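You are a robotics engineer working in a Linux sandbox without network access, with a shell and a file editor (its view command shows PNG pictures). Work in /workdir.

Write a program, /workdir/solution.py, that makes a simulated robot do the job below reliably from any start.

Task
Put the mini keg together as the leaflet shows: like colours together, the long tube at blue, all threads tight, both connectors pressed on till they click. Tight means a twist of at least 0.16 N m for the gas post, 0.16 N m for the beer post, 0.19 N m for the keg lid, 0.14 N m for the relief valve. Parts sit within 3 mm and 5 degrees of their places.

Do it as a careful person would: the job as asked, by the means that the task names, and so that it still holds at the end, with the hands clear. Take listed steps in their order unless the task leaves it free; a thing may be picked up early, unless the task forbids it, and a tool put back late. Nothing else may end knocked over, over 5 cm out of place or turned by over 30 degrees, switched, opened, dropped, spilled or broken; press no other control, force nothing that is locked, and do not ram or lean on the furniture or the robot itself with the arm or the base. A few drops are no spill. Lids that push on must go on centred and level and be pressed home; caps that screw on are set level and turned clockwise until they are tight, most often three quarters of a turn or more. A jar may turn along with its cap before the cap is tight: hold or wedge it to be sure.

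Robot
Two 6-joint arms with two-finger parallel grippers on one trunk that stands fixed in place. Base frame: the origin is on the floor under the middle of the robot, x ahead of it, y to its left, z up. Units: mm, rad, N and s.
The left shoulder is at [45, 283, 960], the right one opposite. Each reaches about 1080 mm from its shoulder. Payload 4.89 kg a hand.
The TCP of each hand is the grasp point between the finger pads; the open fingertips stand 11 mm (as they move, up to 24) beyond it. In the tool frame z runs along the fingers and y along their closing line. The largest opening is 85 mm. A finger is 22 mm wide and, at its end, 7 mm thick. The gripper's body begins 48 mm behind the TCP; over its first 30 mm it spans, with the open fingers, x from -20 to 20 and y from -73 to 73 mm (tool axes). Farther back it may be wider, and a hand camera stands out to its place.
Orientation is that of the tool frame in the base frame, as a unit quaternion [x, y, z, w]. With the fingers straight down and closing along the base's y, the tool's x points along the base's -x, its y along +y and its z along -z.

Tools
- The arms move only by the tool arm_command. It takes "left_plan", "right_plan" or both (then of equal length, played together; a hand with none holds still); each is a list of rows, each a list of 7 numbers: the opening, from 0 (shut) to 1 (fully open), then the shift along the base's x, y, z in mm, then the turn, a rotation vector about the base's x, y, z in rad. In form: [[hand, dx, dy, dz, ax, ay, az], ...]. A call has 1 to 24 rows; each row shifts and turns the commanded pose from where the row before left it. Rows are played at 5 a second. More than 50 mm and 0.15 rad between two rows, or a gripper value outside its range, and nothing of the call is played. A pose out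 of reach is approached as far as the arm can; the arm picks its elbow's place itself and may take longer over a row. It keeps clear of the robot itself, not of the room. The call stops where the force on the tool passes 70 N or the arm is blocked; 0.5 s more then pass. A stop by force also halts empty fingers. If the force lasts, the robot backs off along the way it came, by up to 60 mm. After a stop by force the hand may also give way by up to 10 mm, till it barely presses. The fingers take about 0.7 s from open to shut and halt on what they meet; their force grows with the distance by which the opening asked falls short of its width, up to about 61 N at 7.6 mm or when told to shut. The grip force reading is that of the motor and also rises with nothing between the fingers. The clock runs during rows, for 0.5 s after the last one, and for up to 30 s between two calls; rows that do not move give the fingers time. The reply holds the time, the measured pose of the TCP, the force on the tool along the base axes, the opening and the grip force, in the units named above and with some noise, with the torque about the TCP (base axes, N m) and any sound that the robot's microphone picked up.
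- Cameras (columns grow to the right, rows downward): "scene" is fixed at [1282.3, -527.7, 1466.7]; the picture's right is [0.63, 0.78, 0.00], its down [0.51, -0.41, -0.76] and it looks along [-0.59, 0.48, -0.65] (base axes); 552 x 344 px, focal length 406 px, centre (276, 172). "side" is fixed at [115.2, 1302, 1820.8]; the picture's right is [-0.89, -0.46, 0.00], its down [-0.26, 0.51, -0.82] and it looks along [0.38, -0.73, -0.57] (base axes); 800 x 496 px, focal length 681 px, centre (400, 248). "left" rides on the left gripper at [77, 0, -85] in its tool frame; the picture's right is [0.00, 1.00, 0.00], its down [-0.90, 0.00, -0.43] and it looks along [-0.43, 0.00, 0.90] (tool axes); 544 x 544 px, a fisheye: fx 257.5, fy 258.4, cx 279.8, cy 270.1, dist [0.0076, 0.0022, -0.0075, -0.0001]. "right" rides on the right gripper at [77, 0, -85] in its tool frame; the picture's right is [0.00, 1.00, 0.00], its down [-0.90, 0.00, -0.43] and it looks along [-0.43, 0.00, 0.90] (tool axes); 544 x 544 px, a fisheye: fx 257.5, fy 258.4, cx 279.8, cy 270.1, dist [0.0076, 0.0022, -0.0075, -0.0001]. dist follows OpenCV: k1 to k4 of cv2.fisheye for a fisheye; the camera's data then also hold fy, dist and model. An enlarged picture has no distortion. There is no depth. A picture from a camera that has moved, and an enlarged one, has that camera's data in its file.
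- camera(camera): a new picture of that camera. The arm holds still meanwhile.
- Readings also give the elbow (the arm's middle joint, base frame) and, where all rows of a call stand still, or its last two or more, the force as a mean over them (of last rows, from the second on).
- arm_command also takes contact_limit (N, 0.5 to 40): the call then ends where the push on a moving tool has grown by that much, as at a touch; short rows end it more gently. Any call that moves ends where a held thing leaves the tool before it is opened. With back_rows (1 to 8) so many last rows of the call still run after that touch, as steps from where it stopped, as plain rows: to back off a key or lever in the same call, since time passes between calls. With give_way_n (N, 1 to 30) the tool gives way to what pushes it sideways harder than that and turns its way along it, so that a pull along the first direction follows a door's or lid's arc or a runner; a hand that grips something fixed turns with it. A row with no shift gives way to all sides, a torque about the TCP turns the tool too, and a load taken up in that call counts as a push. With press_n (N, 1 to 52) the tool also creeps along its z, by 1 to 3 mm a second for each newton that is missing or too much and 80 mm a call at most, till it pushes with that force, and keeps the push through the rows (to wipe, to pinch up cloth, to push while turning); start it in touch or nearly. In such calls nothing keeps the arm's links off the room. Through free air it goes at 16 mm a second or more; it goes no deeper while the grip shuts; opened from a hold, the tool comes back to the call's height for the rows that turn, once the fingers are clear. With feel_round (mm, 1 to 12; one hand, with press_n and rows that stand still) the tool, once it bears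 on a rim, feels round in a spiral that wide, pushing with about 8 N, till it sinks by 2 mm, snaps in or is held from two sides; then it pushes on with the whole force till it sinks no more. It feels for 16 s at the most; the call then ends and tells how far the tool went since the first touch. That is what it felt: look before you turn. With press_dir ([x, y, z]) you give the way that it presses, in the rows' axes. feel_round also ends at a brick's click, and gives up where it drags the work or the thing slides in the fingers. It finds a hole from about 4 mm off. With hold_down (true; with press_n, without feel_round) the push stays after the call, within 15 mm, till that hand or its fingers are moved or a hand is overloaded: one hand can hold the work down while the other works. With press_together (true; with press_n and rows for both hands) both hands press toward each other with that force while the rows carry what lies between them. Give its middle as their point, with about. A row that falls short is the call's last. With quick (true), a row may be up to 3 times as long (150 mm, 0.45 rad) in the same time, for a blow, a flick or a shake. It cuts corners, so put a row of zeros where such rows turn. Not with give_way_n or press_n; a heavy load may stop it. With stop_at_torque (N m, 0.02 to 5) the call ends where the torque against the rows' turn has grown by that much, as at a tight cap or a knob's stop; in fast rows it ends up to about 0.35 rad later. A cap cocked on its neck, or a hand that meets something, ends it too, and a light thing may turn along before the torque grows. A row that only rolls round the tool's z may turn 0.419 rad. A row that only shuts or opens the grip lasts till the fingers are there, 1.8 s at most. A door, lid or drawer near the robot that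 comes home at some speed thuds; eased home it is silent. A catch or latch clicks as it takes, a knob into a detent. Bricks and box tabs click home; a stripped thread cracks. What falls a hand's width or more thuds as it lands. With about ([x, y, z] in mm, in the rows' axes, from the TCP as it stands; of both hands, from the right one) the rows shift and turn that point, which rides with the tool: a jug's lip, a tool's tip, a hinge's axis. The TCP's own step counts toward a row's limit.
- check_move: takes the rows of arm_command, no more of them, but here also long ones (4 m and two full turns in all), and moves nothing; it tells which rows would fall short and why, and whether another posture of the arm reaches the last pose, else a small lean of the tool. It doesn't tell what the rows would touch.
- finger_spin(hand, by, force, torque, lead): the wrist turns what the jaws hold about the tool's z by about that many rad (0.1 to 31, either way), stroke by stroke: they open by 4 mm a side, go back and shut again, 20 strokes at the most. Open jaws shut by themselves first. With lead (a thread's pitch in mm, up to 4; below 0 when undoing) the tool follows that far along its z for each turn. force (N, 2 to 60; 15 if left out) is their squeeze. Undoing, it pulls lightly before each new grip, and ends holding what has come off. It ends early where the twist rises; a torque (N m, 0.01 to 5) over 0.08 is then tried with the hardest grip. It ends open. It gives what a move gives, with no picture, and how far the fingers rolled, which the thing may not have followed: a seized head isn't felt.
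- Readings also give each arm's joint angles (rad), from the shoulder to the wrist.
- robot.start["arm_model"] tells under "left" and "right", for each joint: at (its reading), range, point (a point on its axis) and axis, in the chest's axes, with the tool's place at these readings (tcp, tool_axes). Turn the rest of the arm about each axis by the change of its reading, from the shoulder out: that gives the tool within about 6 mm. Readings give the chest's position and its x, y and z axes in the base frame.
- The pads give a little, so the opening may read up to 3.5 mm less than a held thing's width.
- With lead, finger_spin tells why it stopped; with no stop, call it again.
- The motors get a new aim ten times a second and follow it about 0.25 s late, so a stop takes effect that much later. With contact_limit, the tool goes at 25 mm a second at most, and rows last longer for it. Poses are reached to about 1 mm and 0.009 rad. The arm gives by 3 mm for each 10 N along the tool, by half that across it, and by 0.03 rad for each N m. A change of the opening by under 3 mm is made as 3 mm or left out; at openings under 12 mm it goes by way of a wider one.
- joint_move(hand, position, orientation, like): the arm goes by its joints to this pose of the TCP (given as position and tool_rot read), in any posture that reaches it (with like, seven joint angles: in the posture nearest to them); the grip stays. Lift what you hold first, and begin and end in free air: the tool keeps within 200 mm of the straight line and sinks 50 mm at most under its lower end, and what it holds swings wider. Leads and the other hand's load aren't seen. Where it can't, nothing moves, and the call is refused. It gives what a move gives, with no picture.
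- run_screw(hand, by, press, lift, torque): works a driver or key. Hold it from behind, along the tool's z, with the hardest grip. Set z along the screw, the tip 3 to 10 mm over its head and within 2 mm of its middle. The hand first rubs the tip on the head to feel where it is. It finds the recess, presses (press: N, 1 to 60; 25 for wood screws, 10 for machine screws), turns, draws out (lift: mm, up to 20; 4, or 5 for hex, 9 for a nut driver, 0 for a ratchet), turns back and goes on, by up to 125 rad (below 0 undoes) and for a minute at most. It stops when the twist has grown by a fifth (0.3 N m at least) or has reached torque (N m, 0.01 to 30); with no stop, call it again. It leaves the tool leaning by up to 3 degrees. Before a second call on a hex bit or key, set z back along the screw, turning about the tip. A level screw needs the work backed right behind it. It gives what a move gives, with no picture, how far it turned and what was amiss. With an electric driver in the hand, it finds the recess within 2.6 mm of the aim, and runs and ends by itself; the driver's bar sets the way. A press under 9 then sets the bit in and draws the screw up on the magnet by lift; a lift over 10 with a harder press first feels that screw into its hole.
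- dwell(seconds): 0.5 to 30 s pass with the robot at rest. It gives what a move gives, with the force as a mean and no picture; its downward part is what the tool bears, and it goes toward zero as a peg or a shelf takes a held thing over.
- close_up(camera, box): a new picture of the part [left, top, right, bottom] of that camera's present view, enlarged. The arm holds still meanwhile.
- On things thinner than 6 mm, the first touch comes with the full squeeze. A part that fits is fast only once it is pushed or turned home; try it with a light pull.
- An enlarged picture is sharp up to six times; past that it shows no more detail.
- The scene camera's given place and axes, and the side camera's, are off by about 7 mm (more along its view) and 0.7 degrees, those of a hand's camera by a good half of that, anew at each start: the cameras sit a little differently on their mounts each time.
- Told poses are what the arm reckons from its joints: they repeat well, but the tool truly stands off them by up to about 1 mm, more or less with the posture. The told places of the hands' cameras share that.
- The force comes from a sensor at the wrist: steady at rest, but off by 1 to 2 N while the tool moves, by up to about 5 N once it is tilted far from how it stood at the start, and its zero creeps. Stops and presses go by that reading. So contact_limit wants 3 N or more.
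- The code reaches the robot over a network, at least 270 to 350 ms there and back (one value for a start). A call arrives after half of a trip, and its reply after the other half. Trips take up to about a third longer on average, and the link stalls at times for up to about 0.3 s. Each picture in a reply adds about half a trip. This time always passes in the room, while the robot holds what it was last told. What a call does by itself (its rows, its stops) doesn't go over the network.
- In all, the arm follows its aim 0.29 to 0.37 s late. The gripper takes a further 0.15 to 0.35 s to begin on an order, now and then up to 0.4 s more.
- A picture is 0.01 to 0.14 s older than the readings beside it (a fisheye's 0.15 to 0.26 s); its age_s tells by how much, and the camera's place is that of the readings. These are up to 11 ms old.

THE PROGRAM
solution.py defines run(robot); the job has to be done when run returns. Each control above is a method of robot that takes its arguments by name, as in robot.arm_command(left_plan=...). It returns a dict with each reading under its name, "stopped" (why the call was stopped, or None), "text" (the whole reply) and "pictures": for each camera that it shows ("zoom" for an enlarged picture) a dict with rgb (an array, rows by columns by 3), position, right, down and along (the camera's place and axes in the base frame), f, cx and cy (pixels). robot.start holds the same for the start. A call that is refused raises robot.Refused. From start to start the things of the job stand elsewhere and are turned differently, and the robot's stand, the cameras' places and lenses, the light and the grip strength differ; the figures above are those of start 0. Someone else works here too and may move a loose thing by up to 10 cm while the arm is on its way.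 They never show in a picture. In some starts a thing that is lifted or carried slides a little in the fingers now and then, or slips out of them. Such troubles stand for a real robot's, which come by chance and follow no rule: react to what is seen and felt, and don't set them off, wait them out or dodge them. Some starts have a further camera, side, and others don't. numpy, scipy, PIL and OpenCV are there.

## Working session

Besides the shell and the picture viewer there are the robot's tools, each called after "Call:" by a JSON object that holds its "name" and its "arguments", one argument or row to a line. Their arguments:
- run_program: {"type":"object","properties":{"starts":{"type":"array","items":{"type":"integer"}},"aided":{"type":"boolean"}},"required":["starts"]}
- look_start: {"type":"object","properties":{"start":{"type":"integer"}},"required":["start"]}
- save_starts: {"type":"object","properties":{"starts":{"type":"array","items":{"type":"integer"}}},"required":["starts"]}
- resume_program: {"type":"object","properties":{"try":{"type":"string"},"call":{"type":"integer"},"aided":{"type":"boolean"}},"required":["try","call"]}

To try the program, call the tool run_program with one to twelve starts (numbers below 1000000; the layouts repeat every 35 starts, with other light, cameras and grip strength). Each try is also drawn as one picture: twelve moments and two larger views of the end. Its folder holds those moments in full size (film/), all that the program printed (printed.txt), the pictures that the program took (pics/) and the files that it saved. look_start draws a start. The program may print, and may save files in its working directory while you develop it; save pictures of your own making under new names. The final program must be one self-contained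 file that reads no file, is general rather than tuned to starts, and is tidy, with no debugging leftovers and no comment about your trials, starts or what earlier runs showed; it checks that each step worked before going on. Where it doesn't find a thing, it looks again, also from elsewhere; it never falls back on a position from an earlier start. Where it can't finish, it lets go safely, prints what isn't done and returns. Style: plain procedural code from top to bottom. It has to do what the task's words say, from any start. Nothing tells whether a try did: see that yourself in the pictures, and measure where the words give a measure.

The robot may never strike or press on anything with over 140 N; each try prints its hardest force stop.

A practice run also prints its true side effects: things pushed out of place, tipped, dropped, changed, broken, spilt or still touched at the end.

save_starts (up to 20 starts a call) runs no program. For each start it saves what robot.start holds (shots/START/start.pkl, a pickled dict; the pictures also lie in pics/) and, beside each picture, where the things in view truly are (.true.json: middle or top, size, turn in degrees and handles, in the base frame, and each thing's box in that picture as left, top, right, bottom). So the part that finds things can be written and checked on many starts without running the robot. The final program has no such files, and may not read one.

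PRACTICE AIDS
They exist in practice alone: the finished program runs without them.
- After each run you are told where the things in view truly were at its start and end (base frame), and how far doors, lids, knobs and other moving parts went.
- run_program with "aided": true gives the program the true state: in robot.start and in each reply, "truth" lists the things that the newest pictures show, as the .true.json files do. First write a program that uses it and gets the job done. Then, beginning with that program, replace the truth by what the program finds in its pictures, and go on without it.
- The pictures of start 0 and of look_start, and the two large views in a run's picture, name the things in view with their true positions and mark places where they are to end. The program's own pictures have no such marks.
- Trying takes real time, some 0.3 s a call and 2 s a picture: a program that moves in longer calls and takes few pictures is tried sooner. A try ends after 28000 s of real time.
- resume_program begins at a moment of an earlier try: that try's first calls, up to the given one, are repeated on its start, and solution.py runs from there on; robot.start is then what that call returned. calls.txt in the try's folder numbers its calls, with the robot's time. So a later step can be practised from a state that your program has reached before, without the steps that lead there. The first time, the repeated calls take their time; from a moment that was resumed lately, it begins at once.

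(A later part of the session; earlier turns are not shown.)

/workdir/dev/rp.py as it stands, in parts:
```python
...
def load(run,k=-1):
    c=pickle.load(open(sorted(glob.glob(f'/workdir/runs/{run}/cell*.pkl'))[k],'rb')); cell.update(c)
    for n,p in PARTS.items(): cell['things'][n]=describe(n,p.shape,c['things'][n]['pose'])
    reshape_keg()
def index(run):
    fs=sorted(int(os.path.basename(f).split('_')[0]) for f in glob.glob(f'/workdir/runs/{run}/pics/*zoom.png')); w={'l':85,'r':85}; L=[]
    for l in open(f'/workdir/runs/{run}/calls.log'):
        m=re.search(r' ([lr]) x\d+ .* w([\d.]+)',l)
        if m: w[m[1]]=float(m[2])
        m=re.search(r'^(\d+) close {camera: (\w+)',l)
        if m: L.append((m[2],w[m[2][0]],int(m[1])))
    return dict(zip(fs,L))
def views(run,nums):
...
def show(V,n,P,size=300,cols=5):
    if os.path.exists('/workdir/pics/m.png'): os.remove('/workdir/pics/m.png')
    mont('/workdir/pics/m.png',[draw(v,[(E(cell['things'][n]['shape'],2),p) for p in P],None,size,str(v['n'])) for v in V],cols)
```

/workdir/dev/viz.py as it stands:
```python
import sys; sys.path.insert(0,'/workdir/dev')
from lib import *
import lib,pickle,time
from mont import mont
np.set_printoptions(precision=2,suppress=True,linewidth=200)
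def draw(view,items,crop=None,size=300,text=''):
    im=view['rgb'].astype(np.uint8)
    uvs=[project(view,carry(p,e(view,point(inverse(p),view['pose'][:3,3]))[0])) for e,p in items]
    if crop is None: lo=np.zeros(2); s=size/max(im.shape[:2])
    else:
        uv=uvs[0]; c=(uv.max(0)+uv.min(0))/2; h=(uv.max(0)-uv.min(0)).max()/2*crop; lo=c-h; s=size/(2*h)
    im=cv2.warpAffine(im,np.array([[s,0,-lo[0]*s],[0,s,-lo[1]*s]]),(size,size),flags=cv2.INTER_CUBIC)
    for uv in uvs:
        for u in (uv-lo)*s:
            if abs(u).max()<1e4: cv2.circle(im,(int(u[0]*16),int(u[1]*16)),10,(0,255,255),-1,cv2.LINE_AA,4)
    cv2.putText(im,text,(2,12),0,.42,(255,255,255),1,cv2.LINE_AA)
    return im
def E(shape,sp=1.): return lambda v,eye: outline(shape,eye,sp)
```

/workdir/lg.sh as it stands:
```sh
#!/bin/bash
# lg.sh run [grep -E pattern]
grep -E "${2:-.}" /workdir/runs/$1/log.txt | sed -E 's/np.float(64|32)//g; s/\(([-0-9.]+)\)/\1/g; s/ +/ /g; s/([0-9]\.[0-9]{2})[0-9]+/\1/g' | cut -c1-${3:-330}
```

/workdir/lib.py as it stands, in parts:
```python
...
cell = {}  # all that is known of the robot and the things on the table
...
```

Call:
{"name": "run_program", "arguments": {
  "starts": [136,137,138,139,140,141,142,143,144,145,146,147]
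}}

```text
start 136: the program ran to its end; ended at 1709 s after 663 calls; force stops 0; side effects: none; picture: runs/040_start136/film.png
truly, at the start (base frame, mm): mini keg middle [644.0, -515.0, 817.0], turned -37.0 degrees; short dip tube middle [910.0, -303.0, 770.0], turned 179.0 degrees; poppet middle [823.0, -283.0, 754.0], turned 65.0 degrees; long dip tube middle [439.0, -776.0, 819.0], turned -137.0 degrees; poppet middle [417.0, -525.0, 755.0], turned -150.0 degrees; gas post middle [887.0, -256.0, 762.0], turned 107.0 degrees; gas connector middle [784.0, -92.0, 753.0], turned 140.0 degrees; beer post middle [507.0, -799.0, 753.0], turned -2.0 degrees; beer connector middle [280.0, -621.0, 758.0], turned 103.0 degrees; keg lid middle [950.0, -220.0, 764.0], turned -52.0 degrees; relief valve middle [370.0, -567.0, 762.0], turned -45.0 degrees; sponge middle [50.0, -884.0, 836.0], turned -45.0 degrees; pastry ball middle [7.0, -1025.0, 836.0], turned -4.0 degrees; pastry ball middle [-42.0, -976.0, 836.0], turned 38.0 degrees; pestle middle [-183.0, -948.0, 890.0], turned -45.0 degrees
truly, at the end (base frame, mm): mini keg middle [645.0, -516.0, 817.0], turned -37.0 degrees; short dip tube middle [587.0, -517.0, 875.0], turned 66.0 degrees; poppet middle [587.0, -517.0, 906.0], turned -104.0 degrees; long dip tube middle [660.0, -572.0, 826.0], turned -120.0 degrees; poppet middle [660.0, -572.0, 906.0], turned -147.0 degrees; gas post middle [587.0, -517.0, 904.0], turned 18.0 degrees; gas connector middle [592.0, -509.0, 925.0], turned -36.0 degrees; beer post middle [661.0, -572.0, 904.0], turned 148.0 degrees; beer connector middle [666.0, -564.0, 925.0], turned -36.0 degrees; keg lid middle [662.0, -493.0, 896.0], turned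 58.0 degrees; relief valve middle [662.0, -493.0, 914.0], turned -72.0 degrees; beer fitting board middle [407.0, -683.0, 762.0], turned -137.0 degrees
truly, parts that move: pizza box left back ear turns from 90 (shut) to 0 (open) degrees: 0 at the start, 0 to 0 on the way, 0 at the end; pizza box left side turns from 90 (shut) to 0 (open) degrees: 0 at the start, 0 to 0 on the way, 0 at the end; pizza box left front ear turns from 90 (shut) to 0 (open) degrees: -0 at the start, -0 to -0 on the way, -0 at the end; kitchen scale tare button slides from 0 (shut) to 2 (open) mm: -0 at the start, -0 to -0 on the way, -0 at the end

start 137: the program ran to its end; ended at 1907 s after 692 calls; force stops 0; side effects: none; picture: runs/040_start137/film.png
truly, at the start (base frame, mm): mini keg middle [843.0, -5.0, 817.0], turned 105.0 degrees; short dip tube middle [972.0, 305.0, 761.0], turned -173.0 degrees; poppet middle [846.0, 343.0, 754.0], turned 107.0 degrees; long dip tube middle [929.0, -329.0, 819.0], turned -80.0 degrees; poppet middle [852.0, -276.0, 754.0], turned 129.0 degrees; gas post middle [728.0, 155.0, 753.0], turned 60.0 degrees; gas connector middle [691.0, 225.0, 760.0], turned -91.0 degrees; beer post middle [952.0, -172.0, 753.0], turned 107.0 degrees; beer connector middle [707.0, -326.0, 759.0], turned 168.0 degrees; keg lid middle [924.0, 202.0, 761.0], turned -167.0 degrees; relief valve middle [870.0, -371.0, 762.0], turned -27.0 degrees; beer fitting board middle [833.0, -305.0, 762.0], turned -80.0 degrees
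truly, at the end (base frame, mm): mini keg middle [825.0, -10.0, 817.0], turned 104.0 degrees; short dip tube middle [871.0, -46.0, 875.0], turned 60.0 degrees; poppet middle [871.0, -46.0, 906.0], turned 137.0 degrees; long dip tube middle [849.0, 43.0, 826.0], turned -70.0 degrees; poppet middle [849.0, 43.0, 906.0], turned 108.0 degrees; gas post middle [871.0, -46.0, 904.0], turned 61.0 degrees; gas connector middle [862.0, -48.0, 925.0], turned 104.0 degrees; beer post middle [848.0, 43.0, 904.0], turned 88.0 degrees; beer connector middle [839.0, 41.0, 925.0], turned 104.0 degrees; keg lid middle [798.0, -17.0, 896.0], turned 123.0 degrees; relief valve middle [798.0, -17.0, 914.0], turned 13.0 degrees; kitchen scale tare button middle [415.0, -714.0, 839.0], slid to -0.0 (shut 0.0, open 2.0)
truly, parts that move: kitchen scale tare button slides from 0 (shut) to 2 (open) mm: -0 at the start, -0 to -0 on the way, -0 at the end

start 138: the program ran to its end; ended at 1667 s after 624 calls; force stops 0; side effects: none; picture: runs/040_start138/film.png
truly, at the start (base frame, mm): mini keg middle [726.0, -75.0, 817.0], turned -102.0 degrees; short dip tube middle [894.0, 204.0, 761.0], turned -169.0 degrees; poppet middle [695.0, 261.0, 754.0], turned 156.0 degrees; long dip tube middle [886.0, -350.0, 819.0], turned -95.0 degrees; poppet middle [699.0, -310.0, 754.0], turned 85.0 degrees; gas post middle [889.0, 292.0, 762.0], turned -175.0 degrees; gas connector middle [697.0, 350.0, 760.0], turned 100.0 degrees; beer post middle [826.0, -382.0, 763.0], turned -35.0 degrees; beer connector middle [670.0, -400.0, 751.0], turned -68.0 degrees; keg lid middle [802.0, 294.0, 764.0], turned 131.0 degrees; relief valve middle [919.0, -366.0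, 762.0], turned -26.0 degrees; gas fitting board middle [817.0, 316.0, 753.0], turned -87.0 degrees; beer fitting board middle [800.0, -302.0, 762.0], turned -95.0 degrees
truly, at the end (base frame, mm): mini keg middle [730.0, -74.0, 817.0], turned -102.0 degrees; short dip tube middle [704.0, -21.0, 875.0], turned 153.0 degrees; poppet middle [704.0, -21.0, 906.0], turned -17.0 degrees; long dip tube middle [685.0, -111.0, 826.0], turned -27.0 degrees; poppet middle [685.0, -111.0, 906.0], turned 22.0 degrees; gas post middle [704.0, -21.0, 904.0], turned 70.0 degrees; gas connector middle [714.0, -23.0, 925.0], turned -102.0 degrees; beer post middle [685.0, -111.0, 903.0], turned -85.0 degrees; beer connector middle [695.0, -113.0, 925.0], turned -102.0 degrees; keg lid middle [757.0, -80.0, 896.0], turned 86.0 degrees; relief valve middle [757.0, -80.0, 914.0], turned 1.0 degrees; kitchen scale tare button middle [365.0, -714.0, 839.0], slid to -0.0 (shut 0.0, open 2.0)
truly, parts that move: kitchen scale tare button slides from 0 (shut) to 2 (open) mm: -0 at the start, -0 to -0 on the way, -0 at the end

start 139: the program ran to its end; ended at 1787 s after 696 calls; force stops 0; side effects: none; picture: runs/040_start139/film.png
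truly, at the start (base frame, mm): mini keg middle [788.0, -110.0, 817.0], turned 66.0 degrees; short dip tube middle [831.0, 301.0, 770.0], turned -100.0 degrees; poppet middle [927.0, 264.0, 745.0], turned 160.0 degrees; long dip tube middle [866.0, -407.0, 819.0], turned -89.0 degrees; poppet middle [915.0, -400.0, 755.0], turned -131.0 degrees; gas post middle [855.0, 243.0, 762.0], turned -129.0 degrees; gas connector middle [642.0, 286.0, 755.0], turned 124.0 degrees; beer post middle [861.0, -468.0, 753.0], turned -96.0 degrees; beer connector middle [705.0, -291.0, 759.0], turned 175.0 degrees; keg lid middle [679.0, 197.0, 764.0], turned 39.0 degrees; relief valve middle [791.0, -297.0, 762.0], turned -44.0 degrees; beer fitting board middle [775.0, -369.0, 762.0], turned -89.0 degrees; gas fitting board middle [780.0, 230.0, 753.0], turned -90.0 degrees
truly, at the end (base frame, mm): mini keg middle [786.0, -108.0, 817.0], turned 63.0 degrees; short dip tube middle [797.0, -165.0, 875.0], turned -166.0 degrees; poppet middle [797.0, -165.0, 906.0], turned -54.0 degrees; long dip tube middle [839.0, -83.0, 826.0], turned -132.0 degrees; poppet middle [839.0, -83.0, 906.0], turned -119.0 degrees; gas post middle [797.0, -165.0, 904.0], turned 120.0 degrees; gas connector middle [789.0, -161.0, 925.0], turned 62.0 degrees; beer post middle [839.0, -83.0, 904.0], turned -142.0 degrees; beer connector middle [830.0, -79.0, 925.0], turned 63.0 degrees; keg lid middle [761.0, -95.0, 896.0], turned 138.0 degrees; relief valve middle [761.0, -95.0, 914.0], turned -22.0 degrees; kitchen scale tare button middle [365.0, -764.0, 839.0], slid to -0.0 (shut 0.0, open 2.0)
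truly, parts that move: kitchen scale tare button slides from 0 (shut) to 2 (open) mm: -0 at the start, -0 to -0 on the way, -0 at the end

start 140: the program ran to its end; ended at 1921 s after 724 calls; force stops 0; side effects: none; picture: runs/040_start140/film.png
truly, at the start (base frame, mm): mini keg middle [779.0, 29.0, 817.0], turned 40.0 degrees; short dip tube middle [917.0, 303.0, 770.0], turned 114.0 degrees; poppet middle [632.0, 366.0, 745.0], turned -21.0 degrees; long dip tube middle [867.0, -308.0, 819.0], turned -91.0 degrees; poppet middle [821.0, -223.0, 754.0], turned 96.0 degrees; gas post middle [945.0, 352.0, 753.0], turned -22.0 degrees; gas connector middle [667.0, 299.0, 759.0], turned -128.0 degrees; beer post middle [650.0, -161.0, 753.0], turned 114.0 degrees; beer connector middle [666.0, -358.0, 756.0], turned -118.0 degrees; keg lid middle [779.0, 240.0, 764.0], turned -52.0 degrees; relief valve middle [957.0, -271.0, 753.0], turned -53.0 degrees; beer fitting board middle [778.0, -266.0, 762.0], turned -91.0 degrees; sponge middle [660.0, -690.0, 836.0], turned 0.0 degrees; gas fitting board middle [793.0, 295.0, 753.0], turned -86.0 degrees
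truly, at the end (base frame, mm): mini keg middle [769.0, 40.0, 817.0], turned 40.0 degrees; short dip tube middle [757.0, -17.0, 875.0], turned 99.0 degrees; poppet middle [756.0, -18.0, 906.0], turned -44.0 degrees; long dip tube middle [827.0, 42.0, 826.0], turned -140.0 degrees; poppet middle [827.0, 42.0, 906.0], turned 43.0 degrees; gas post middle [756.0, -17.0, 904.0], turned -47.0 degrees; gas connector middle [750.0, -10.0, 925.0], turned 40.0 degrees; beer post middle [827.0, 42.0, 904.0], turned -157.0 degrees; beer connector middle [820.0, 49.0, 925.0], turned 40.0 degrees; keg lid middle [751.0, 61.0, 896.0], turned -57.0 degrees; relief valve middle [751.0, 61.0, 914.0], turned -33.0 degrees; kitchen scale tare button middle [365.0, -664.0, 839.0], slid to -0.0 (shut 0.0, open 2.0); kitchen scale middle [420.0, -750.0, 829.0], turned 180.0 degrees; sponge middle [660.0, -690.0, 836.0], turned 0.0 degrees
truly, parts that move: kitchen scale tare button slides from 0 (shut) to 2 (open) mm: -0 at the start, -0 to -0 on the way, -0 at the end

start 141: the program ran to its end; ended at 1878 s after 727 calls; force stops 0; side effects: none; picture: runs/040_start141/film.png
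truly, at the start (base frame, mm): mini keg middle [776.0, 6.0, 817.0], turned 78.0 degrees; short dip tube middle [920.0, 316.0, 761.0], turned 98.0 degrees; poppet middle [699.0, 418.0, 755.0], turned -10.0 degrees; long dip tube middle [909.0, -322.0, 819.0], turned -88.0 degrees; poppet middle [833.0, -230.0, 754.0], turned 67.0 degrees; gas post middle [842.0, 305.0, 763.0], turned -142.0 degrees; gas connector middle [659.0, 239.0, 758.0], turned -113.0 degrees; beer post middle [757.0, -167.0, 753.0], turned 67.0 degrees; beer connector middle [797.0, -346.0, 760.0], turned 65.0 degrees; keg lid middle [716.0, 370.0, 764.0], turned 89.0 degrees; relief valve middle [773.0, -281.0, 762.0], turned 43.0 degrees; beer fitting board middle [818.0, -285.0, 762.0], turned -88.0 degrees
truly, at the end (base frame, mm): mini keg middle [777.0, 7.0, 817.0], turned 77.0 degrees; short dip tube middle [801.0, -46.0, 875.0], turned -139.0 degrees; long dip tube middle [823.0, 43.0, 826.0], turned -22.0 degrees; poppet middle [823.0, 44.0, 906.0], turned 36.0 degrees; gas post middle [802.0, -46.0, 904.0], turned 86.0 degrees; gas connector middle [792.0, -44.0, 925.0], turned 76.0 degrees; beer post middle [822.0, 43.0, 904.0], turned 172.0 degrees; beer connector middle [812.0, 46.0, 925.0], turned 76.0 degrees; keg lid middle [750.0, 13.0, 896.0], turned 58.0 degrees; relief valve middle [750.0, 13.0, 914.0], turned 59.0 degrees; kitchen scale tare button middle [365.0, -664.0, 839.0], slid to -0.0 (shut 0.0, open 2.0); kitchen scale middle [420.0, -750.0, 829.0], turned 180.0 degrees; sponge middle [660.0, -690.0, 836.0], turned 0.0 degrees
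truly, parts that move: kitchen scale tare button slides from 0 (shut) to 2 (open) mm: -0 at the start, -0 to -0 on the way, -0 at the end

start 142: the program ran to its end; ended at 1619 s after 614 calls; force stops 0; side effects: none; picture: runs/040_start142/film.png
truly, at the start (base frame, mm): mini keg middle [792.0, 50.0, 817.0], turned -171.0 degrees; short dip tube middle [801.0, 215.0, 745.0], turned 127.0 degrees; poppet middle [658.0, 330.0, 754.0], turned -8.0 degrees; long dip tube middle [878.0, -322.0, 819.0], turned -88.0 degrees; poppet middle [902.0, -349.0, 754.0], turned -78.0 degrees; gas post middle [845.0, 447.0, 753.0], turned 92.0 degrees; gas connector middle [705.0, 280.0, 760.0], turned 20.0 degrees; beer post middle [810.0, -281.0, 762.0], turned -30.0 degrees; beer connector middle [667.0, -204.0, 756.0], turned 55.0 degrees; keg lid middle [899.0, 288.0, 764.0], turned -133.0 degrees; relief valve middle [644.0, -330.0, 753.0], turned 113.0 degrees; gas fitting board middle [771.0, 331.0, 753.0], turned -92.0 degrees; beer fitting board middle [786.0, -285.0, 762.0], turned -88.0 degrees
truly, at the end (base frame, mm): mini keg middle [793.0, 49.0, 817.0], turned -172.0 degrees; short dip tube middle [834.0, 91.0, 875.0], turned -86.0 degrees; poppet middle [834.0, 90.0, 906.0], turned 13.0 degrees; long dip tube middle [743.0, 78.0, 826.0], turned -33.0 degrees; poppet middle [743.0, 78.0, 906.0], turned 131.0 degrees; gas post middle [833.0, 91.0, 904.0], turned -107.0 degrees; gas connector middle [835.0, 81.0, 925.0], turned -173.0 degrees; beer post middle [742.0, 79.0, 904.0], turned -81.0 degrees; beer connector middle [743.0, 69.0, 925.0], turned -173.0 degrees; keg lid middle [796.0, 21.0, 896.0], turned -150.0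 degrees; relief valve middle [796.0, 21.0, 914.0], turned 41.0 degrees; kitchen scale tare button middle [365.0, -664.0, 839.0], slid to -0.0 (shut 0.0, open 2.0); kitchen scale middle [420.0, -750.0, 829.0], turned 180.0 degrees; sponge middle [660.0, -690.0, 836.0], turned 0.0 degrees
truly, parts that move: kitchen scale tare button slides from 0 (shut) to 2 (open) mm: -0 at the start, -0 to -0 on the way, -0 at the end

start 143: the program ran to its end; ended at 859 s after 375 calls; force stops 0; side effects: none; picture: runs/040_start143/film.png
truly, at the start (base frame, mm): mini keg middle [744.0, 16.0, 817.0], turned 146.0 degrees; short dip tube middle [841.0, 327.0, 770.0], turned -70.0 degrees; poppet middle [922.0, 248.0, 755.0], turned 51.0 degrees; long dip tube middle [864.0, -343.0, 819.0], turned -107.0 degrees; poppet middle [746.0, -192.0, 754.0], turned 93.0 degrees; gas post middle [924.0, 298.0, 753.0], turned -17.0 degrees; gas connector middle [665.0, 299.0, 760.0], turned -177.0 degrees; beer post middle [929.0, -330.0, 753.0], turned -21.0 degrees; beer connector middle [661.0, -230.0, 757.0], turned 105.0 degrees; keg lid middle [685.0, 372.0, 764.0], turned 66.0 degrees; relief valve middle [755.0, -351.0, 762.0], turned -124.0 degrees; beer fitting board middle [790.0, -279.0, 762.0], turned -107.0 degrees
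truly, at the end (base frame, mm): mini keg middle [744.0, 16.0, 817.0], turned 145.0 degrees; short dip tube middle [802.0, 19.0, 875.0], turned -114.0 degrees; poppet middle [803.0, 19.0, 906.0], turned 39.0 degrees; long dip tube middle [726.0, 72.0, 826.0], turned -75.0 degrees; poppet middle [726.0, 72.0, 906.0], turned 106.0 degrees; gas post middle [802.0, 20.0, 908.0], turned 13.0 degrees; gas connector middle [665.0, 299.0, 760.0], turned -177.0 degrees; beer post middle [726.0, 72.0, 908.0], turned -79.0 degrees; beer connector middle [661.0, -230.0, 757.0], turned 105.0 degrees; keg lid middle [685.0, 372.0, 764.0], turned 66.0 degrees; relief valve middle [755.0, -351.0, 762.0], turned -124.0 degrees; kitchen scale tare button middle [365.0, -664.0, 839.0], slid to -0.0 (shut 0.0, open 2.0); kitchen scale middle [420.0, -750.0, 829.0], turned 180.0 degrees; sponge middle [660.0, -690.0, 836.0], turned 0.0 degrees
truly, parts that move: kitchen scale tare button slides from 0 (shut) to 2 (open) mm: -0 at the start, -0 to -0 on the way, -0 at the end

start 144: the program ran to its end; ended at 1683 s after 607 calls; force stops 0; side effects: none; picture: runs/040_start144/film.png
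truly, at the start (base frame, mm): mini keg middle [761.0, 35.0, 817.0], turned -138.0 degrees; short dip tube middle [825.0, 423.0, 761.0], turned -57.0 degrees; poppet middle [815.0, 353.0, 754.0], turned -83.0 degrees; long dip tube middle [887.0, -318.0, 819.0], turned -90.0 degrees; poppet middle [908.0, -348.0, 754.0], turned -155.0 degrees; gas post middle [869.0, 416.0, 753.0], turned 97.0 degrees; gas connector middle [722.0, 356.0, 759.0], turned 59.0 degrees; beer post middle [755.0, -173.0, 753.0], turned 71.0 degrees; beer connector middle [687.0, -197.0, 758.0], turned 56.0 degrees; keg lid middle [728.0, 270.0, 764.0], turned -36.0 degrees; relief valve middle [637.0, -350.0, 753.0], turned -65.0 degrees; beer fitting board middle [797.0, -278.0, 762.0], turned -90.0 degrees; gas fitting board middle [786.0, 299.0, 753.0], turned -77.0 degrees
truly, at the end (base frame, mm): mini keg middle [762.0, 34.0, 817.0], turned -138.0 degrees; short dip tube middle [772.0, 91.0, 875.0], turned 120.0 degrees; poppet middle [772.0, 91.0, 906.0], turned -13.0 degrees; long dip tube middle [703.0, 30.0, 826.0], turned 8.0 degrees; poppet middle [703.0, 31.0, 906.0], turned -123.0 degrees; gas post middle [772.0, 92.0, 904.0], turned -1.0 degrees; gas connector middle [779.0, 84.0, 925.0], turned -138.0 degrees; beer post middle [703.0, 31.0, 904.0], turned 6.0 degrees; beer connector middle [710.0, 23.0, 925.0], turned -139.0 degrees; keg lid middle [780.0, 13.0, 896.0], turned -27.0 degrees; relief valve middle [780.0, 13.0, 914.0], turned -47.0 degrees; kitchen scale tare button middle [365.0, -664.0, 839.0], slid to -0.0 (shut 0.0, open 2.0); kitchen scale middle [420.0, -750.0, 829.0], turned 180.0 degrees; sponge middle [660.0, -690.0, 836.0], turned 0.0 degrees
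truly, parts that move: kitchen scale tare button slides from 0 (shut) to 2 (open) mm: -0 at the start, -0 to -0 on the way, -0 at the end

start 145: the program ran to its end; ended at 1912 s after 767 calls; force stops 0; side effects: none; picture: runs/040_start145/film.png
truly, at the start (base frame, mm): mini keg middle [805.0, 85.0, 817.0], turned -136.0 degrees; short dip tube middle [894.0, 369.0, 770.0], turned 43.0 degrees; poppet middle [864.0, 414.0, 754.0], turned -158.0 degrees; long dip tube middle [862.0, -318.0, 819.0], turned -90.0 degrees; poppet middle [805.0, -179.0, 755.0], turned 85.0 degrees; gas post middle [727.0, 267.0, 762.0], turned -148.0 degrees; gas connector middle [772.0, 440.0, 751.0], turned 109.0 degrees; beer post middle [745.0, -169.0, 753.0], turned 127.0 degrees; beer connector middle [739.0, -316.0, 760.0], turned -122.0 degrees; keg lid middle [644.0, 313.0, 762.0], turned -81.0 degrees; relief valve middle [677.0, -242.0, 762.0], turned 105.0 degrees; beer fitting board middle [772.0, -279.0, 762.0], turned -90.0 degrees
truly, at the end (base frame, mm): mini keg middle [806.0, 85.0, 817.0], turned -136.0 degrees; short dip tube middle [814.0, 143.0, 875.0], turned -63.0 degrees; poppet middle [814.0, 142.0, 906.0], turned 146.0 degrees; long dip tube middle [748.0, 79.0, 826.0], turned 64.0 degrees; poppet middle [747.0, 80.0, 906.0], turned 108.0 degrees; gas post middle [814.0, 143.0, 904.0], turned 59.0 degrees; gas connector middle [821.0, 136.0, 925.0], turned -137.0 degrees; beer post middle [748.0, 79.0, 904.0], turned 142.0 degrees; beer connector middle [755.0, 72.0, 925.0], turned -137.0 degrees; keg lid middle [825.0, 65.0, 896.0], turned -91.0 degrees; relief valve middle [825.0, 65.0, 914.0], turned 158.0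 degrees; kitchen scale tare button middle [365.0, -664.0, 839.0], slid to -0.0 (shut 0.0, open 2.0); kitchen scale middle [420.0, -750.0, 829.0], turned 180.0 degrees; sponge middle [660.0, -690.0, 836.0], turned 0.0 degrees
truly, parts that move: kitchen scale tare button slides from 0 (shut) to 2 (open) mm: -0 at the start, -0 to -0 on the way, -0 at the end

start 146: the program ran to its end; ended at 1721 s after 662 calls; force stops 0; side effects: none; picture: runs/040_start146/film.png
truly, at the start (base frame, mm): mini keg middle [812.0, -16.0, 817.0], turned -1.0 degrees; short dip tube middle [825.0, 248.0, 761.0], turned 17.0 degrees; poppet middle [638.0, 377.0, 755.0], turned -22.0 degrees; long dip tube middle [869.0, -322.0, 819.0], turned -82.0 degrees; poppet middle [706.0, -177.0, 755.0], turned -30.0 degrees; gas post middle [761.0, 332.0, 763.0], turned -13.0 degrees; gas connector middle [699.0, 332.0, 760.0], turned -89.0 degrees; beer post middle [829.0, -344.0, 763.0], turned 45.0 degrees; beer connector middle [727.0, -350.0, 760.0], turned -164.0 degrees; keg lid middle [840.0, 305.0, 764.0], turned 110.0 degrees; relief valve middle [672.0, -271.0, 762.0], turned 173.0 degrees; beer fitting board middle [774.0, -295.0, 762.0], turned -82.0 degrees
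truly, at the end (base frame, mm): mini keg middle [791.0, -26.0, 817.0], turned -2.0 degrees; short dip tube middle [745.0, -61.0, 875.0], turned 12.0 degrees; long dip tube middle [837.0, -64.0, 826.0], turned -7.0 degrees; poppet middle [837.0, -63.0, 906.0], turned -22.0 degrees; gas post middle [744.0, -61.0, 903.0], turned -129.0 degrees; gas connector middle [745.0, -51.0, 925.0], turned -3.0 degrees; beer post middle [836.0, -64.0, 904.0], turned -139.0 degrees; beer connector middle [837.0, -54.0, 925.0], turned -1.0 degrees; keg lid middle [792.0, 2.0, 896.0], turned 93.0 degrees; relief valve middle [792.0, 2.0, 914.0], turned 109.0 degrees; kitchen scale tare button middle [365.0, -664.0, 839.0], slid to -0.0 (shut 0.0, open 2.0); kitchen scale middle [420.0, -750.0, 829.0], turned 180.0 degrees; sponge middle [660.0, -690.0, 836.0], turned 0.0 degrees
truly, parts that move: kitchen scale tare button slides from 0 (shut) to 2 (open) mm: -0 at the start, -0 to -0 on the way, -0 at the end

start 147: the program ran to its end; ended at 1702 s after 662 calls; force stops 0; side effects: none; picture: runs/040_start147/film.png
truly, at the start (base frame, mm): mini keg middle [845.0, 4.0, 817.0], turned 162.0 degrees; short dip tube middle [933.0, 378.0, 770.0], turned 53.0 degrees; poppet middle [908.0, 361.0, 754.0], turned -80.0 degrees; long dip tube middle [943.0, -278.0, 819.0], turned -85.0 degrees; poppet middle [862.0, -184.0, 754.0], turned 108.0 degrees; gas post middle [706.0, 372.0, 756.0], turned 124.0 degrees; gas connector middle [703.0, 281.0, 755.0], turned -177.0 degrees; beer post middle [824.0, -230.0, 763.0], turned -21.0 degrees; beer connector middle [741.0, -305.0, 760.0], turned -21.0 degrees; keg lid middle [861.0, 248.0, 764.0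], turned 76.0 degrees; relief valve middle [891.0, -362.0, 753.0], turned 150.0 degrees; beer fitting board middle [850.0, -246.0, 762.0], turned -85.0 degrees
truly, at the end (base frame, mm): mini keg middle [831.0, 0.0, 817.0], turned 160.0 degrees; short dip tube middle [886.0, 19.0, 875.0], turned -2.0 degrees; poppet middle [885.0, 19.0, 906.0], turned 41.0 degrees; long dip tube middle [800.0, 50.0, 826.0], turned -55.0 degrees; poppet middle [800.0, 50.0, 906.0], turned -116.0 degrees; gas post middle [886.0, 19.0, 904.0], turned 87.0 degrees; gas connector middle [883.0, 10.0, 925.0], turned 159.0 degrees; beer post middle [800.0, 50.0, 904.0], turned 142.0 degrees; beer connector middle [796.0, 41.0, 925.0], turned 160.0 degrees; keg lid middle [821.0, -26.0, 896.0], turned 63.0 degrees; relief valve middle [821.0, -26.0, 914.0], turned 173.0 degrees; kitchen scale tare button middle [415.0, -664.0, 839.0], slid to -0.0 (shut 0.0, open 2.0); kitchen scale middle [470.0, -750.0, 829.0], turned 180.0 degrees
truly, parts that move: kitchen scale tare button slides from 0 (shut) to 2 (open) mm: -0 at the start, -0 to -0 on the way, -0 at the end
```

```bash
cd /workdir; ./lg.sh 040_start143 . 170 | tail -32; tail -32 runs/040_start143/calls.log | cut -c1-230
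```

```text
 inspect gas post [0.33, 0.03] 0.36 [922.88 299.28 752.76] -1.0
 plan left 45 27.4 0.6 True
 still there gas post 0.39 1.0 [ 1.13 0.07 -2.3 ]
 gripped gas post 25.2 [-1.0, -1.6, -1.6] [-0.74 0.09 -0.39]
 in hand gas post 0.21 0.24 [ 1.54 -0.09 1.07] [-0.18 -0.25 -0.18] 0.8
 setting 1.3 44.98
 in hand gas post 0.26 0.26 [ 0.66 -0.52 0.5 ] [-0.07 0.97 -0.07] 1.7
 keg 0.34 [1.21 0.3 0.01]
 lowered gas post True 11.2 [ 0.16 -0.84 15.55] 0.6
 lowered gas post True 11.2 [ 1.56 -0.14 16.35] 0.6
 lowered gas post False 11.2 [-0.95 0.58 11.04] 0.6
 on seat gas post 0.3 [-0.83 0.81 -0.09] 0.41 [ 0.02 -0.01 6.36] 0.3 110.2
 on seat beer poppet 0.32 [-1.18 -0.09 0.16] 0.35 [ 0.32 -0.99 11.54] 1.7 0.0
beer post 276 612.4
 inspect beer post [0.4] 0.43 [ 929.21 -329.65 750.46] -3.3
 plan right 80 17 1.2 True
 still there beer post 0.44 1.0 [-0.69 0.38 -1.54]
 gripped beer post 16.4 [-0.6, -0.3, -0.5] [0.3 0.27 0.21]
 in hand beer post 0.42 0.43 [ 1.01 -0.39 1.5 ] [0.04 1.42 0.21] 1.3
 setting 2.8 78.55
 in hand beer post 0.51 0.51 [ 0.08 -0.91 0.15] [ 0.12 -0.05 0.59] -0.2
 keg 0.3 [-0.58 -0.74 0.03]
 lowered beer post True 3.5 [ 0.23 -0.55 7.46] 0.3
 KEG LOST 0.17
 inspect keg [0.13, 0.06, 0.01] 0.22 [743.68 17.13 880.16] 2.6
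 inspect keg [0.15, 0.02, 0.02] 0.21 [744.31 18.07 879.11] 1.3
 inspect keg [0.14, 0.02, 0.02] 0.2 [744.19 17.11 879.97] 2.0
 inspect keg [0.26, 0.06, 0.05] 0.33 [743.14 15.93 879.52] 1.7
 inspect keg [0.13, 0.01, 0.01] 0.2 [743.54 17.86 879.76] 1.8
 inspect keg [0.14, 0.04, 0.03] 0.26 [743.91 18.35 879.36] 1.6
 inspect keg [0.12, 0.02, 0.02] 0.21 [743.73 17.68 879.73] 1.8
Stopped: the keg cannot be found. Not done: gas post, beer post, lid, valve, gas connector, beer connector.
344 788.2 arm_c r x14 o27.0 [-344.9 -395.3 120.2] [-0. 0. 0.7] -> p[439.5 -438.9 1109.4] f[-0.1 -0.6 -0.9] t[0.09 0.01 0.01] w26.9 j-0.42
345 793.6 arm_c l x17 o37.4 [ 270.7 -342.3 -174.8] [-1.16 0.14 1.32] -> p[710.3 98.3 934.9] f[1.32 0.01 -1.73] t[-0.33 0.03 -0.11] w37.2 j1.79
346 close {camera: left box: [168 124 386 343]}
347 797.3 arm_c l x11 o37.4 [ 33.5 -68.5 48. ] [ 0.82 0.29 -0.19] -> p[743.3 29.5 982.7] f[-0.19 0.43 -0.01] t[-0.04 0.0 -0.02] w37.6 j1.74
348 close {camera: left box: [169 125 388 344]}
349 801.4 arm_c l x4 o37.4 [39.8 59.1 -1. ] [ 0. -0. -0.] -> p[783.6 88.9 982.0] f[-0.02 -0.13 -0.39] t[0.09 -0.02 -0.02] w37.6 j1.66
350 close {camera: left box: [170 125 389 343]}
351 804.7 arm_c l x9 o37.4 [ 5.7 58. -28.8] [-0.59 0.34 0.56] -> p[789.6 146.7 953.0] f[0.61 0.87 -0.3] t[-0.22 0.11 -0.09] w37.6 j1.90
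352 close {camera: left box: [170 125 389 344]}
353 810.1 arm_c l x8 o37.4 [-28.1 -74.6 14. ] [ 0.23 0.13 -0. ] -> p[760.3 71.8 966.9] f[0.79 1.55 -0.14] t[-0.25 0.11 -0.04] w37.6 j2.13
354 close {camera: left box: [168 124 387 344]}
355 814.3 arm_c l x13 o37.4 [-67.5 -24.5 -1.3] [ 0.26 -0.8 -0.12] -> p[694.1 47.7 965.6] f[0.5 -1.25 -1.62] t[0.07 -0.05 0.14] w37.6 j2.15
356 close {camera: left box: [171 125 390 344]}
357 821.1 arm_c l x15 o37.4 [-254.1 392.5 144.5] [ 0.6 0.44 -1.7 ] -> p[440.0 440.4 1109.5] f[0.0 -0.5 -0.1] t[0.08 0.01 -0.02] w37.6 j-0.41
358 824.4 arm_c r x11 o27.0 [ 366. 38. -123.] [-0.04 0.26 0.35] -> p[806.4 -401.4 986.1] f[-0.41 -0.32 -0.04] t[0.07 -0.11 0.05] w26.9 j-0.46
359 close {camera: right box: [154 50 405 301]}
360 827.7 arm_c r x9 o27.0 [-54.2 288.6 0.3] [-0. -0. 0.7] -> p[752.9 -113.2 986.2] f[-0.69 0.03 -0.85] t[0.04 -0.11 0.08] w26.9 j-0.74
361 close {camera: right box: [155 51 405 302]}
362 831.9 arm_c r x13 o27.0 [ 66.5 -14.4 0.2] [ 0.01 -0.06 1.4 ] -> p[818.9 -127.4 986.6] f[-0.47 -0.37 -1.26] t[0.04 -0.11 0.04] w26.9 j-2.20
363 close {camera: right box: [154 50 404 300]}
364 834.9 arm_c r x7 o27.0 [ 37.3 -206.3 -0.2] [-0. 0. -0.35] -> p[856.4 -334.4 986.2] f[-0.54 -0.65 -1.12] t[0.01 -0.13 0.06] w26.9 j-2.11
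365 close {camera: right box: [153 50 404 301]}
366 839.9 arm_c r x16 o27.0 [-416.4 -105.5 123.9] [ 0.33 -0.12 -2.08] -> p[440.1 -439.4 1109.4] f[-0.1 -0.6 -0.8] t[0.09 -0.01 0.01] w26.9 j-0.42
367 843.3 arm_c l x12 o37.4 [ 326.4 -266.3 -129.4] [ 0.09 0.24 -0.7 ] -> p[765.5 173.8 980.4] f[-0.36 0.35 0.48] t[-0.05 -0.11 -0.06] w37.6 j-0.49
368 close {camera: left box: [153 50 403 300]}
369 846.5 arm_c l x8 o37.4 [ 12.2 263.4 -0. ] [-0. 0. 0.35] -> p[778.0 438.4 981.0] f[-0.33 1.08 -0.07] t[-0.02 -0.05 -0.05] w37.6 j-0.51
370 close {camera: left box: [153 52 402 301]}
371 850.7 arm_c l x13 o37.4 [ 85.7 -67.2 -0.6] [ 0.02 -0.04 -1.4 ] -> p[863.9 371.0 980.1] f[-0.06 -0.08 -0.82] t[0.09 -0.02 -0.02] w37.6 j-1.78
372 close {camera: left box: [153 50 403 300]}
373 853.6 arm_c l x7 o37.4 [ -29.1 -217.3 0.3] [-0. -0. -0.35] -> p[834.9 153.1 980.5] f[-0.15 -0.99 -0.64] t[0.14 -0.02 0.01] w37.6 j-1.87
374 close {camera: left box: [153 51 403 300]}
375 859.1 arm_c l x16 o37.4 [-394.9 287. 129.6] [-0.31 -0.13 2.08] -> p[438.8 439.9 1109.6] f[0.0 -0.6 -0.4] t[0.11 0.03 -0.02] w37.6 j-0.41
```

```bash
cd /workdir; ./lg.sh 040_start143 'keg|calib|leaflet' 120 | head -14; cat src/7_seat.py; cd dev; cat > k1.py <<'E'
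from rp import *
run='040_start143'; load(run); I=index(run); N=[n for n in I if 290<I[n][2]<357]; print([(n,I[n][2]) for n in N])
V=views(run,[n for n in N if I[n][2] in (346,348,350,352,354,356)]); show(V,'keg',[cell['things']['keg']['pose']],440,3)
E
export OMP_NUM_THREADS=1 OPENBLAS_NUM_THREADS=1; python3 k1.py
```

```text
 calibrated left 0.42
 calibrated right 0.43
 leaflet 0.31 [11.82 -0.52 0. ] 0.00
 inspect keg [0.29, 0.07, 0.07] 0.27 [743.51 17.17 879.46] 1.2
 keg 0.31 [ 1.21 0.59 -0.04]
 keg 0.26 [ 1.22 -0.53 0.01]
 keg 0.32 [-0.35 -0.23 -0.03]
 keg 0.27 [ 1.79 -0.25 -0.05]
 keg 0.34 [1.21 0.3 0.01]
 keg 0.3 [-0.58 -0.74 0.03]
 inspect keg [0.13, 0.06, 0.01] 0.22 [743.68 17.13 880.16] 2.6
 inspect keg [0.15, 0.02, 0.02] 0.21 [744.31 18.07 879.11] 1.3
 inspect keg [0.14, 0.02, 0.02] 0.2 [744.19 17.11 879.97] 2.0
 inspect keg [0.26, 0.06, 0.05] 0.33 [743.14 15.93 879.52] 1.7


# ---------------------------------------------------------------- setting the parts on their seats

def sight_keg(hand, spot, shape):
    """Measures where the keg stands, by the hand that is over a spot of it; tells whether it is seen.

    After a doubt the keg is looked for afresh, so the next time a fainter match will do.
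    """
    keg = cell["things"]["keg"]
    views = [snapshot(hand, point(keg["pose"], spot), 40), snapshot(hand, heart("keg", keg["pose"]), 80)]
    spread = np.array([3, 3, 0.15, 1e-4, 1e-4, 0.03])
    pose, match = fit(views, shape_edges(shape, 1.2), keg["pose"], spot, spread, (4, 2, 1, 0.6))
    print("  keg", round(match, 2), point(pose, spot) - point(keg["pose"], spot))  # DEBUG
    [keep("seat", view, shape, pose) for view in views]  # DEBUG
    if match < 0.15 * 0.8 ** cell["keg_doubts"]:
        cell["keg_doubts"] += 1
        return False
    keg["pose"], cell["keg_doubts"] = pose, 0
    return True


def held_height(hand, name):
    return (tool_pose(hand) @ cell["things"][name]["grip"])[2, 3] - seat_pose(name, 0)[2, 3]


def tool_over_seat(name, tool, height):
    """The tool pose, near a given one, that holds a part upright at a height over its port."""
    grip = cell["things"][name]["grip"]
    pose = tool @ grip
    upright = frame(turn=unit(np.cross(pose[:3, 2], UP)) * lean(pose)) @ pose
    upright[:3, 3] = seat_pose(name, height)[:3, 3]
    return upright @ inverse(grip)


def lower_in(hand, name):
    """Lowers a part as far as seat and fingers allow, trying round about if it catches; tells whether it is in.

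    The first post is kept just over its thread, to drop onto it: a jolt would topple the poppet beside it.
    """
    thing, part = cell["things"][name], PARTS[name]
    cap, gently = thing["kind"] not in ("tube", "poppet"), name == "gas post"
    heights = np.arange(part.deep, part.loose - 3.1, -0.5)
    tools = shifted(tool_pose(hand), np.outer(heights - held_height(hand, name), UP))
    free = ball_clearance(hand, tools, hand_balls(thing["width"]), obstacles(hand), False) > 2.2
    lowest = part.deep if gently else heights[max(np.argmin(np.append(free, False)) - 1, 0)]
    entered = max(lowest, part.mouth - 8) if thing["kind"] == "tube" else lowest
    height = part.mouth + 3
    offsets = np.pad(revolve(3 * circle(8), 1.0 if cap else 1.4, 0), ((1, 1), (0, 0)))
    for number, offset in enumerate(offsets, 1):
        steer(hand, thing["grip"][:3, 3], seat_pose(name, height)[:3, 3] + offset)
        stopped = nudge(hand, (entered - held_height(hand, name)) * UP, speed=1.2, contact_limit=4)
        if not stopped and entered > lowest:
            axis = (tool_pose(hand) @ thing["grip"])[:3, 2]
            nudge(hand, (lowest - held_height(hand, name)) * axis, speed=3, contact_limit=8)
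        if cap and held_height(hand, name) > part.safe and (not gently or number == len(offsets)):
            play(hand, np.zeros((2, 6)), press_n=5, press_dir=[0, 0, -1], feel_round=2.5)
        height = held_height(hand, name)
        dragged_keg = cap and length((tool_pose(hand) @ thing["grip"] - seat_pose(name, 0))[:2, 3]) > 4.5
        print("  lowered", name, bool(stopped), round(lowest, 1), (tool_pose(hand) @ thing["grip"])[:3, 3] - seat_pose(name, 0)[:3, 3], round(lean(tool_pose(hand) @ thing["grip"]) / DEG, 1))  # DEBUG
        if not holds(hand, thing["width"]):
            return False
        if height < part.safe or (dragged_keg and height < part.mouth):
            return True
        if dragged_keg or (thing["kind"] == "tube" and height < entered):
            return False
        nudge(hand, 3 * UP)
        height += 3
    return False


def line_up(hand, name):
    """Carries a held part over its seat and sets it upright there; tells whether that worked.

    The grip is measured on both sides of the seat, so that no edge behind the part is taken for one of its own.
    """
    thing, hover = cell["things"][name], PARTS[name].mouth + 25
    for _ in range(3):
        price, tool = setting(hand, name, held_grip(name), obstacles(hand))
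        print("  setting", round(price, 1), grip_tilt(thing["grip"]) / DEG)  # DEBUG
        if price == np.inf:
            return False
        planned, views = tool_over_seat(name, tool, hover), []
        aside = np.copysign(22, dot(tool[:3, 1], tool_pose(hand)[:3, 3] - tool[:3, 3])) * tool[:3, 1]
        for shift in (aside, -aside):
            arrived = travel(hand, shifted(planned, shift), rest=2)
            if not holds(hand, thing["width"]):
                return False
            if arrived:
                views.append(grip_view(hand, name))
        if not views or not measure_grip(name, views):
            return False
        upright = tool_over_seat(name, tool, hover)
        if length(turn_between(planned, upright)) < 3 * DEG and abs(upright[2, 3] - planned[2, 3]) < 2:
            return not move(hand, upright, speed=10)
    return False


def set_on_seat(hand, name):
    """Lines a held part up with its seat and lowers it in; tells whether it went in."""
    part = PARTS[name]
    if not line_up(hand, name):
        return False
    nudge(hand, -18 * UP, speed=5, rest=2, contact_limit=5)
    seen = sight_keg(hand, part.port + min(part.mouth, 28) * UP, cell["things"]["keg"]["shape"])
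    if seen and lower_in(hand, name):
        return True
    nudge(hand, (part.mouth + 25 - held_height(hand, name)) * UP, speed=5)
    if not seen:
        find_keg_again()
    return False


def find_keg_again():
    keg = cell["things"]["keg"]
    keg["last seen"] = keg["pose"]
    if not find_again("keg", keg["pose"]):
        keg["pose"] = keg["last seen"]
        raise GivingUp("the keg cannot be found")


def keg_with(name, pose):
    """The keg's shape with a part on it."""
    keg = cell["things"]["keg"]
    return keg["shape"] + [dict(body, pose=inverse(keg["pose"]) @ pose @ body["pose"]) for body in PARTS[name].shape]


def find_barb(views, shape, pose):
    """Turns a connector about its axis till its barb lies where the pictures show it."""
    def edges(_, eye):
        columns = outline(shape[1:], eye, 0.8)
        seen = ~hidden(shape[:1], columns[0], eye)
        return [column[seen] for column in columns]

    poses = pose @ about(2, circle(180))
    return poses[edge_scores(views, edges, poses, 1.5, 200).argmax()]


def see_on_seat(name, trials, seated):
    """Measures a part on the keg from two sides; gives its pose, or None. All poses are in the keg's frame."""
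    thing, keg = cell["things"][name], cell["things"]["keg"]
    for _ in range(3):
        thing["pose"] = keg["pose"] @ trials[-1]
        target = seat_pose(name, max(PARTS[name].loose + thing["shape"][0]["z"].max() - 25, 12))[:3, 3]
        views = look_with_any_hand(target, 200, 55, slant=40 * DEG)
        views += look_with_any_hand(target, 200, 55, views, slant=30 * DEG)
        bare = [dict(view, free=view["free"].copy()) for view in views]
        for view in bare:
            cloud = carry(seated, thing["cloud"])
            blot(view["free"], view, carry(keg["pose"], cloud[cloud[:, 2] > PLATE]), 2, 0)
        spread = np.array([3, 3, 1, 1e-4, 1e-4, 0.03])
        keg_pose, keg_match = fit(bare, shape_edges(keg["shape"], 1.2), keg["pose"], PARTS[name].port, spread, (6, 3, 1.2, 0.6))
        if keg_match > 0.2:
            break
        print("  KEG LOST", round(keg_match, 2))  # DEBUG
        find_keg_again()

    def edges(_, eye):
        columns = outline(thing["shape"], eye, 0.8)
        seen = ~hidden(keg["shape"], carry(seated, columns[0]), point(seated, eye))
        return [column[seen] for column in columns]

    spread = np.array([1, 1, 4, 0.08, 0.08, 0.2])
    fits = [fit(views, edges, keg_pose @ trial, heart(name, np.eye(4)), spread, (3, 1.5, 0.7)) for trial in trials]
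    pose, match = max(fits, key=lambda found: found[1])
    if thing["kind"] == "connector":
        pose, match = fit(views, edges, find_barb(views, thing["shape"], pose), heart(name, np.eye(4)), spread, (1, 0.7))
    on_keg = inverse(keg_pose) @ pose
    print("  on seat", name, round(keg_match, 2), keg_pose[:3, 3] - keg["pose"][:3, 3], round(match, 2), on_keg[:3, 3] - PARTS[name].port, round(lean(pose) / DEG, 1), (turn_between(np.eye(4), on_keg)[2] / DEG).round(1))  # DEBUG
    [keep("on " + name, view, thing["shape"], pose) for view in views]  # DEBUG
    tell(cell["robot"], name)  # DEBUG
    keg["pose"] = shifted(keg_pose, (keg["pose"][2, 3] - keg_pose[2, 3]) * UP)
    thing["pose"] = keg["pose"] @ on_keg
    return on_keg if match > 0.185 * thing["clarity"] else None
[(337, 293), (339, 295), (343, 298), (344, 299), (352, 307), (355, 310), (357, 312), (360, 314), (362, 316), (364, 318), (366, 320), (368, 322), (371, 325), (374, 328), (377, 330), (380, 333), (383, 336), (385, 338), (388, 341), (391, 343), (394, 346), (396, 348), (398, 350), (400, 352), (402, 354), (404, 356)]
```

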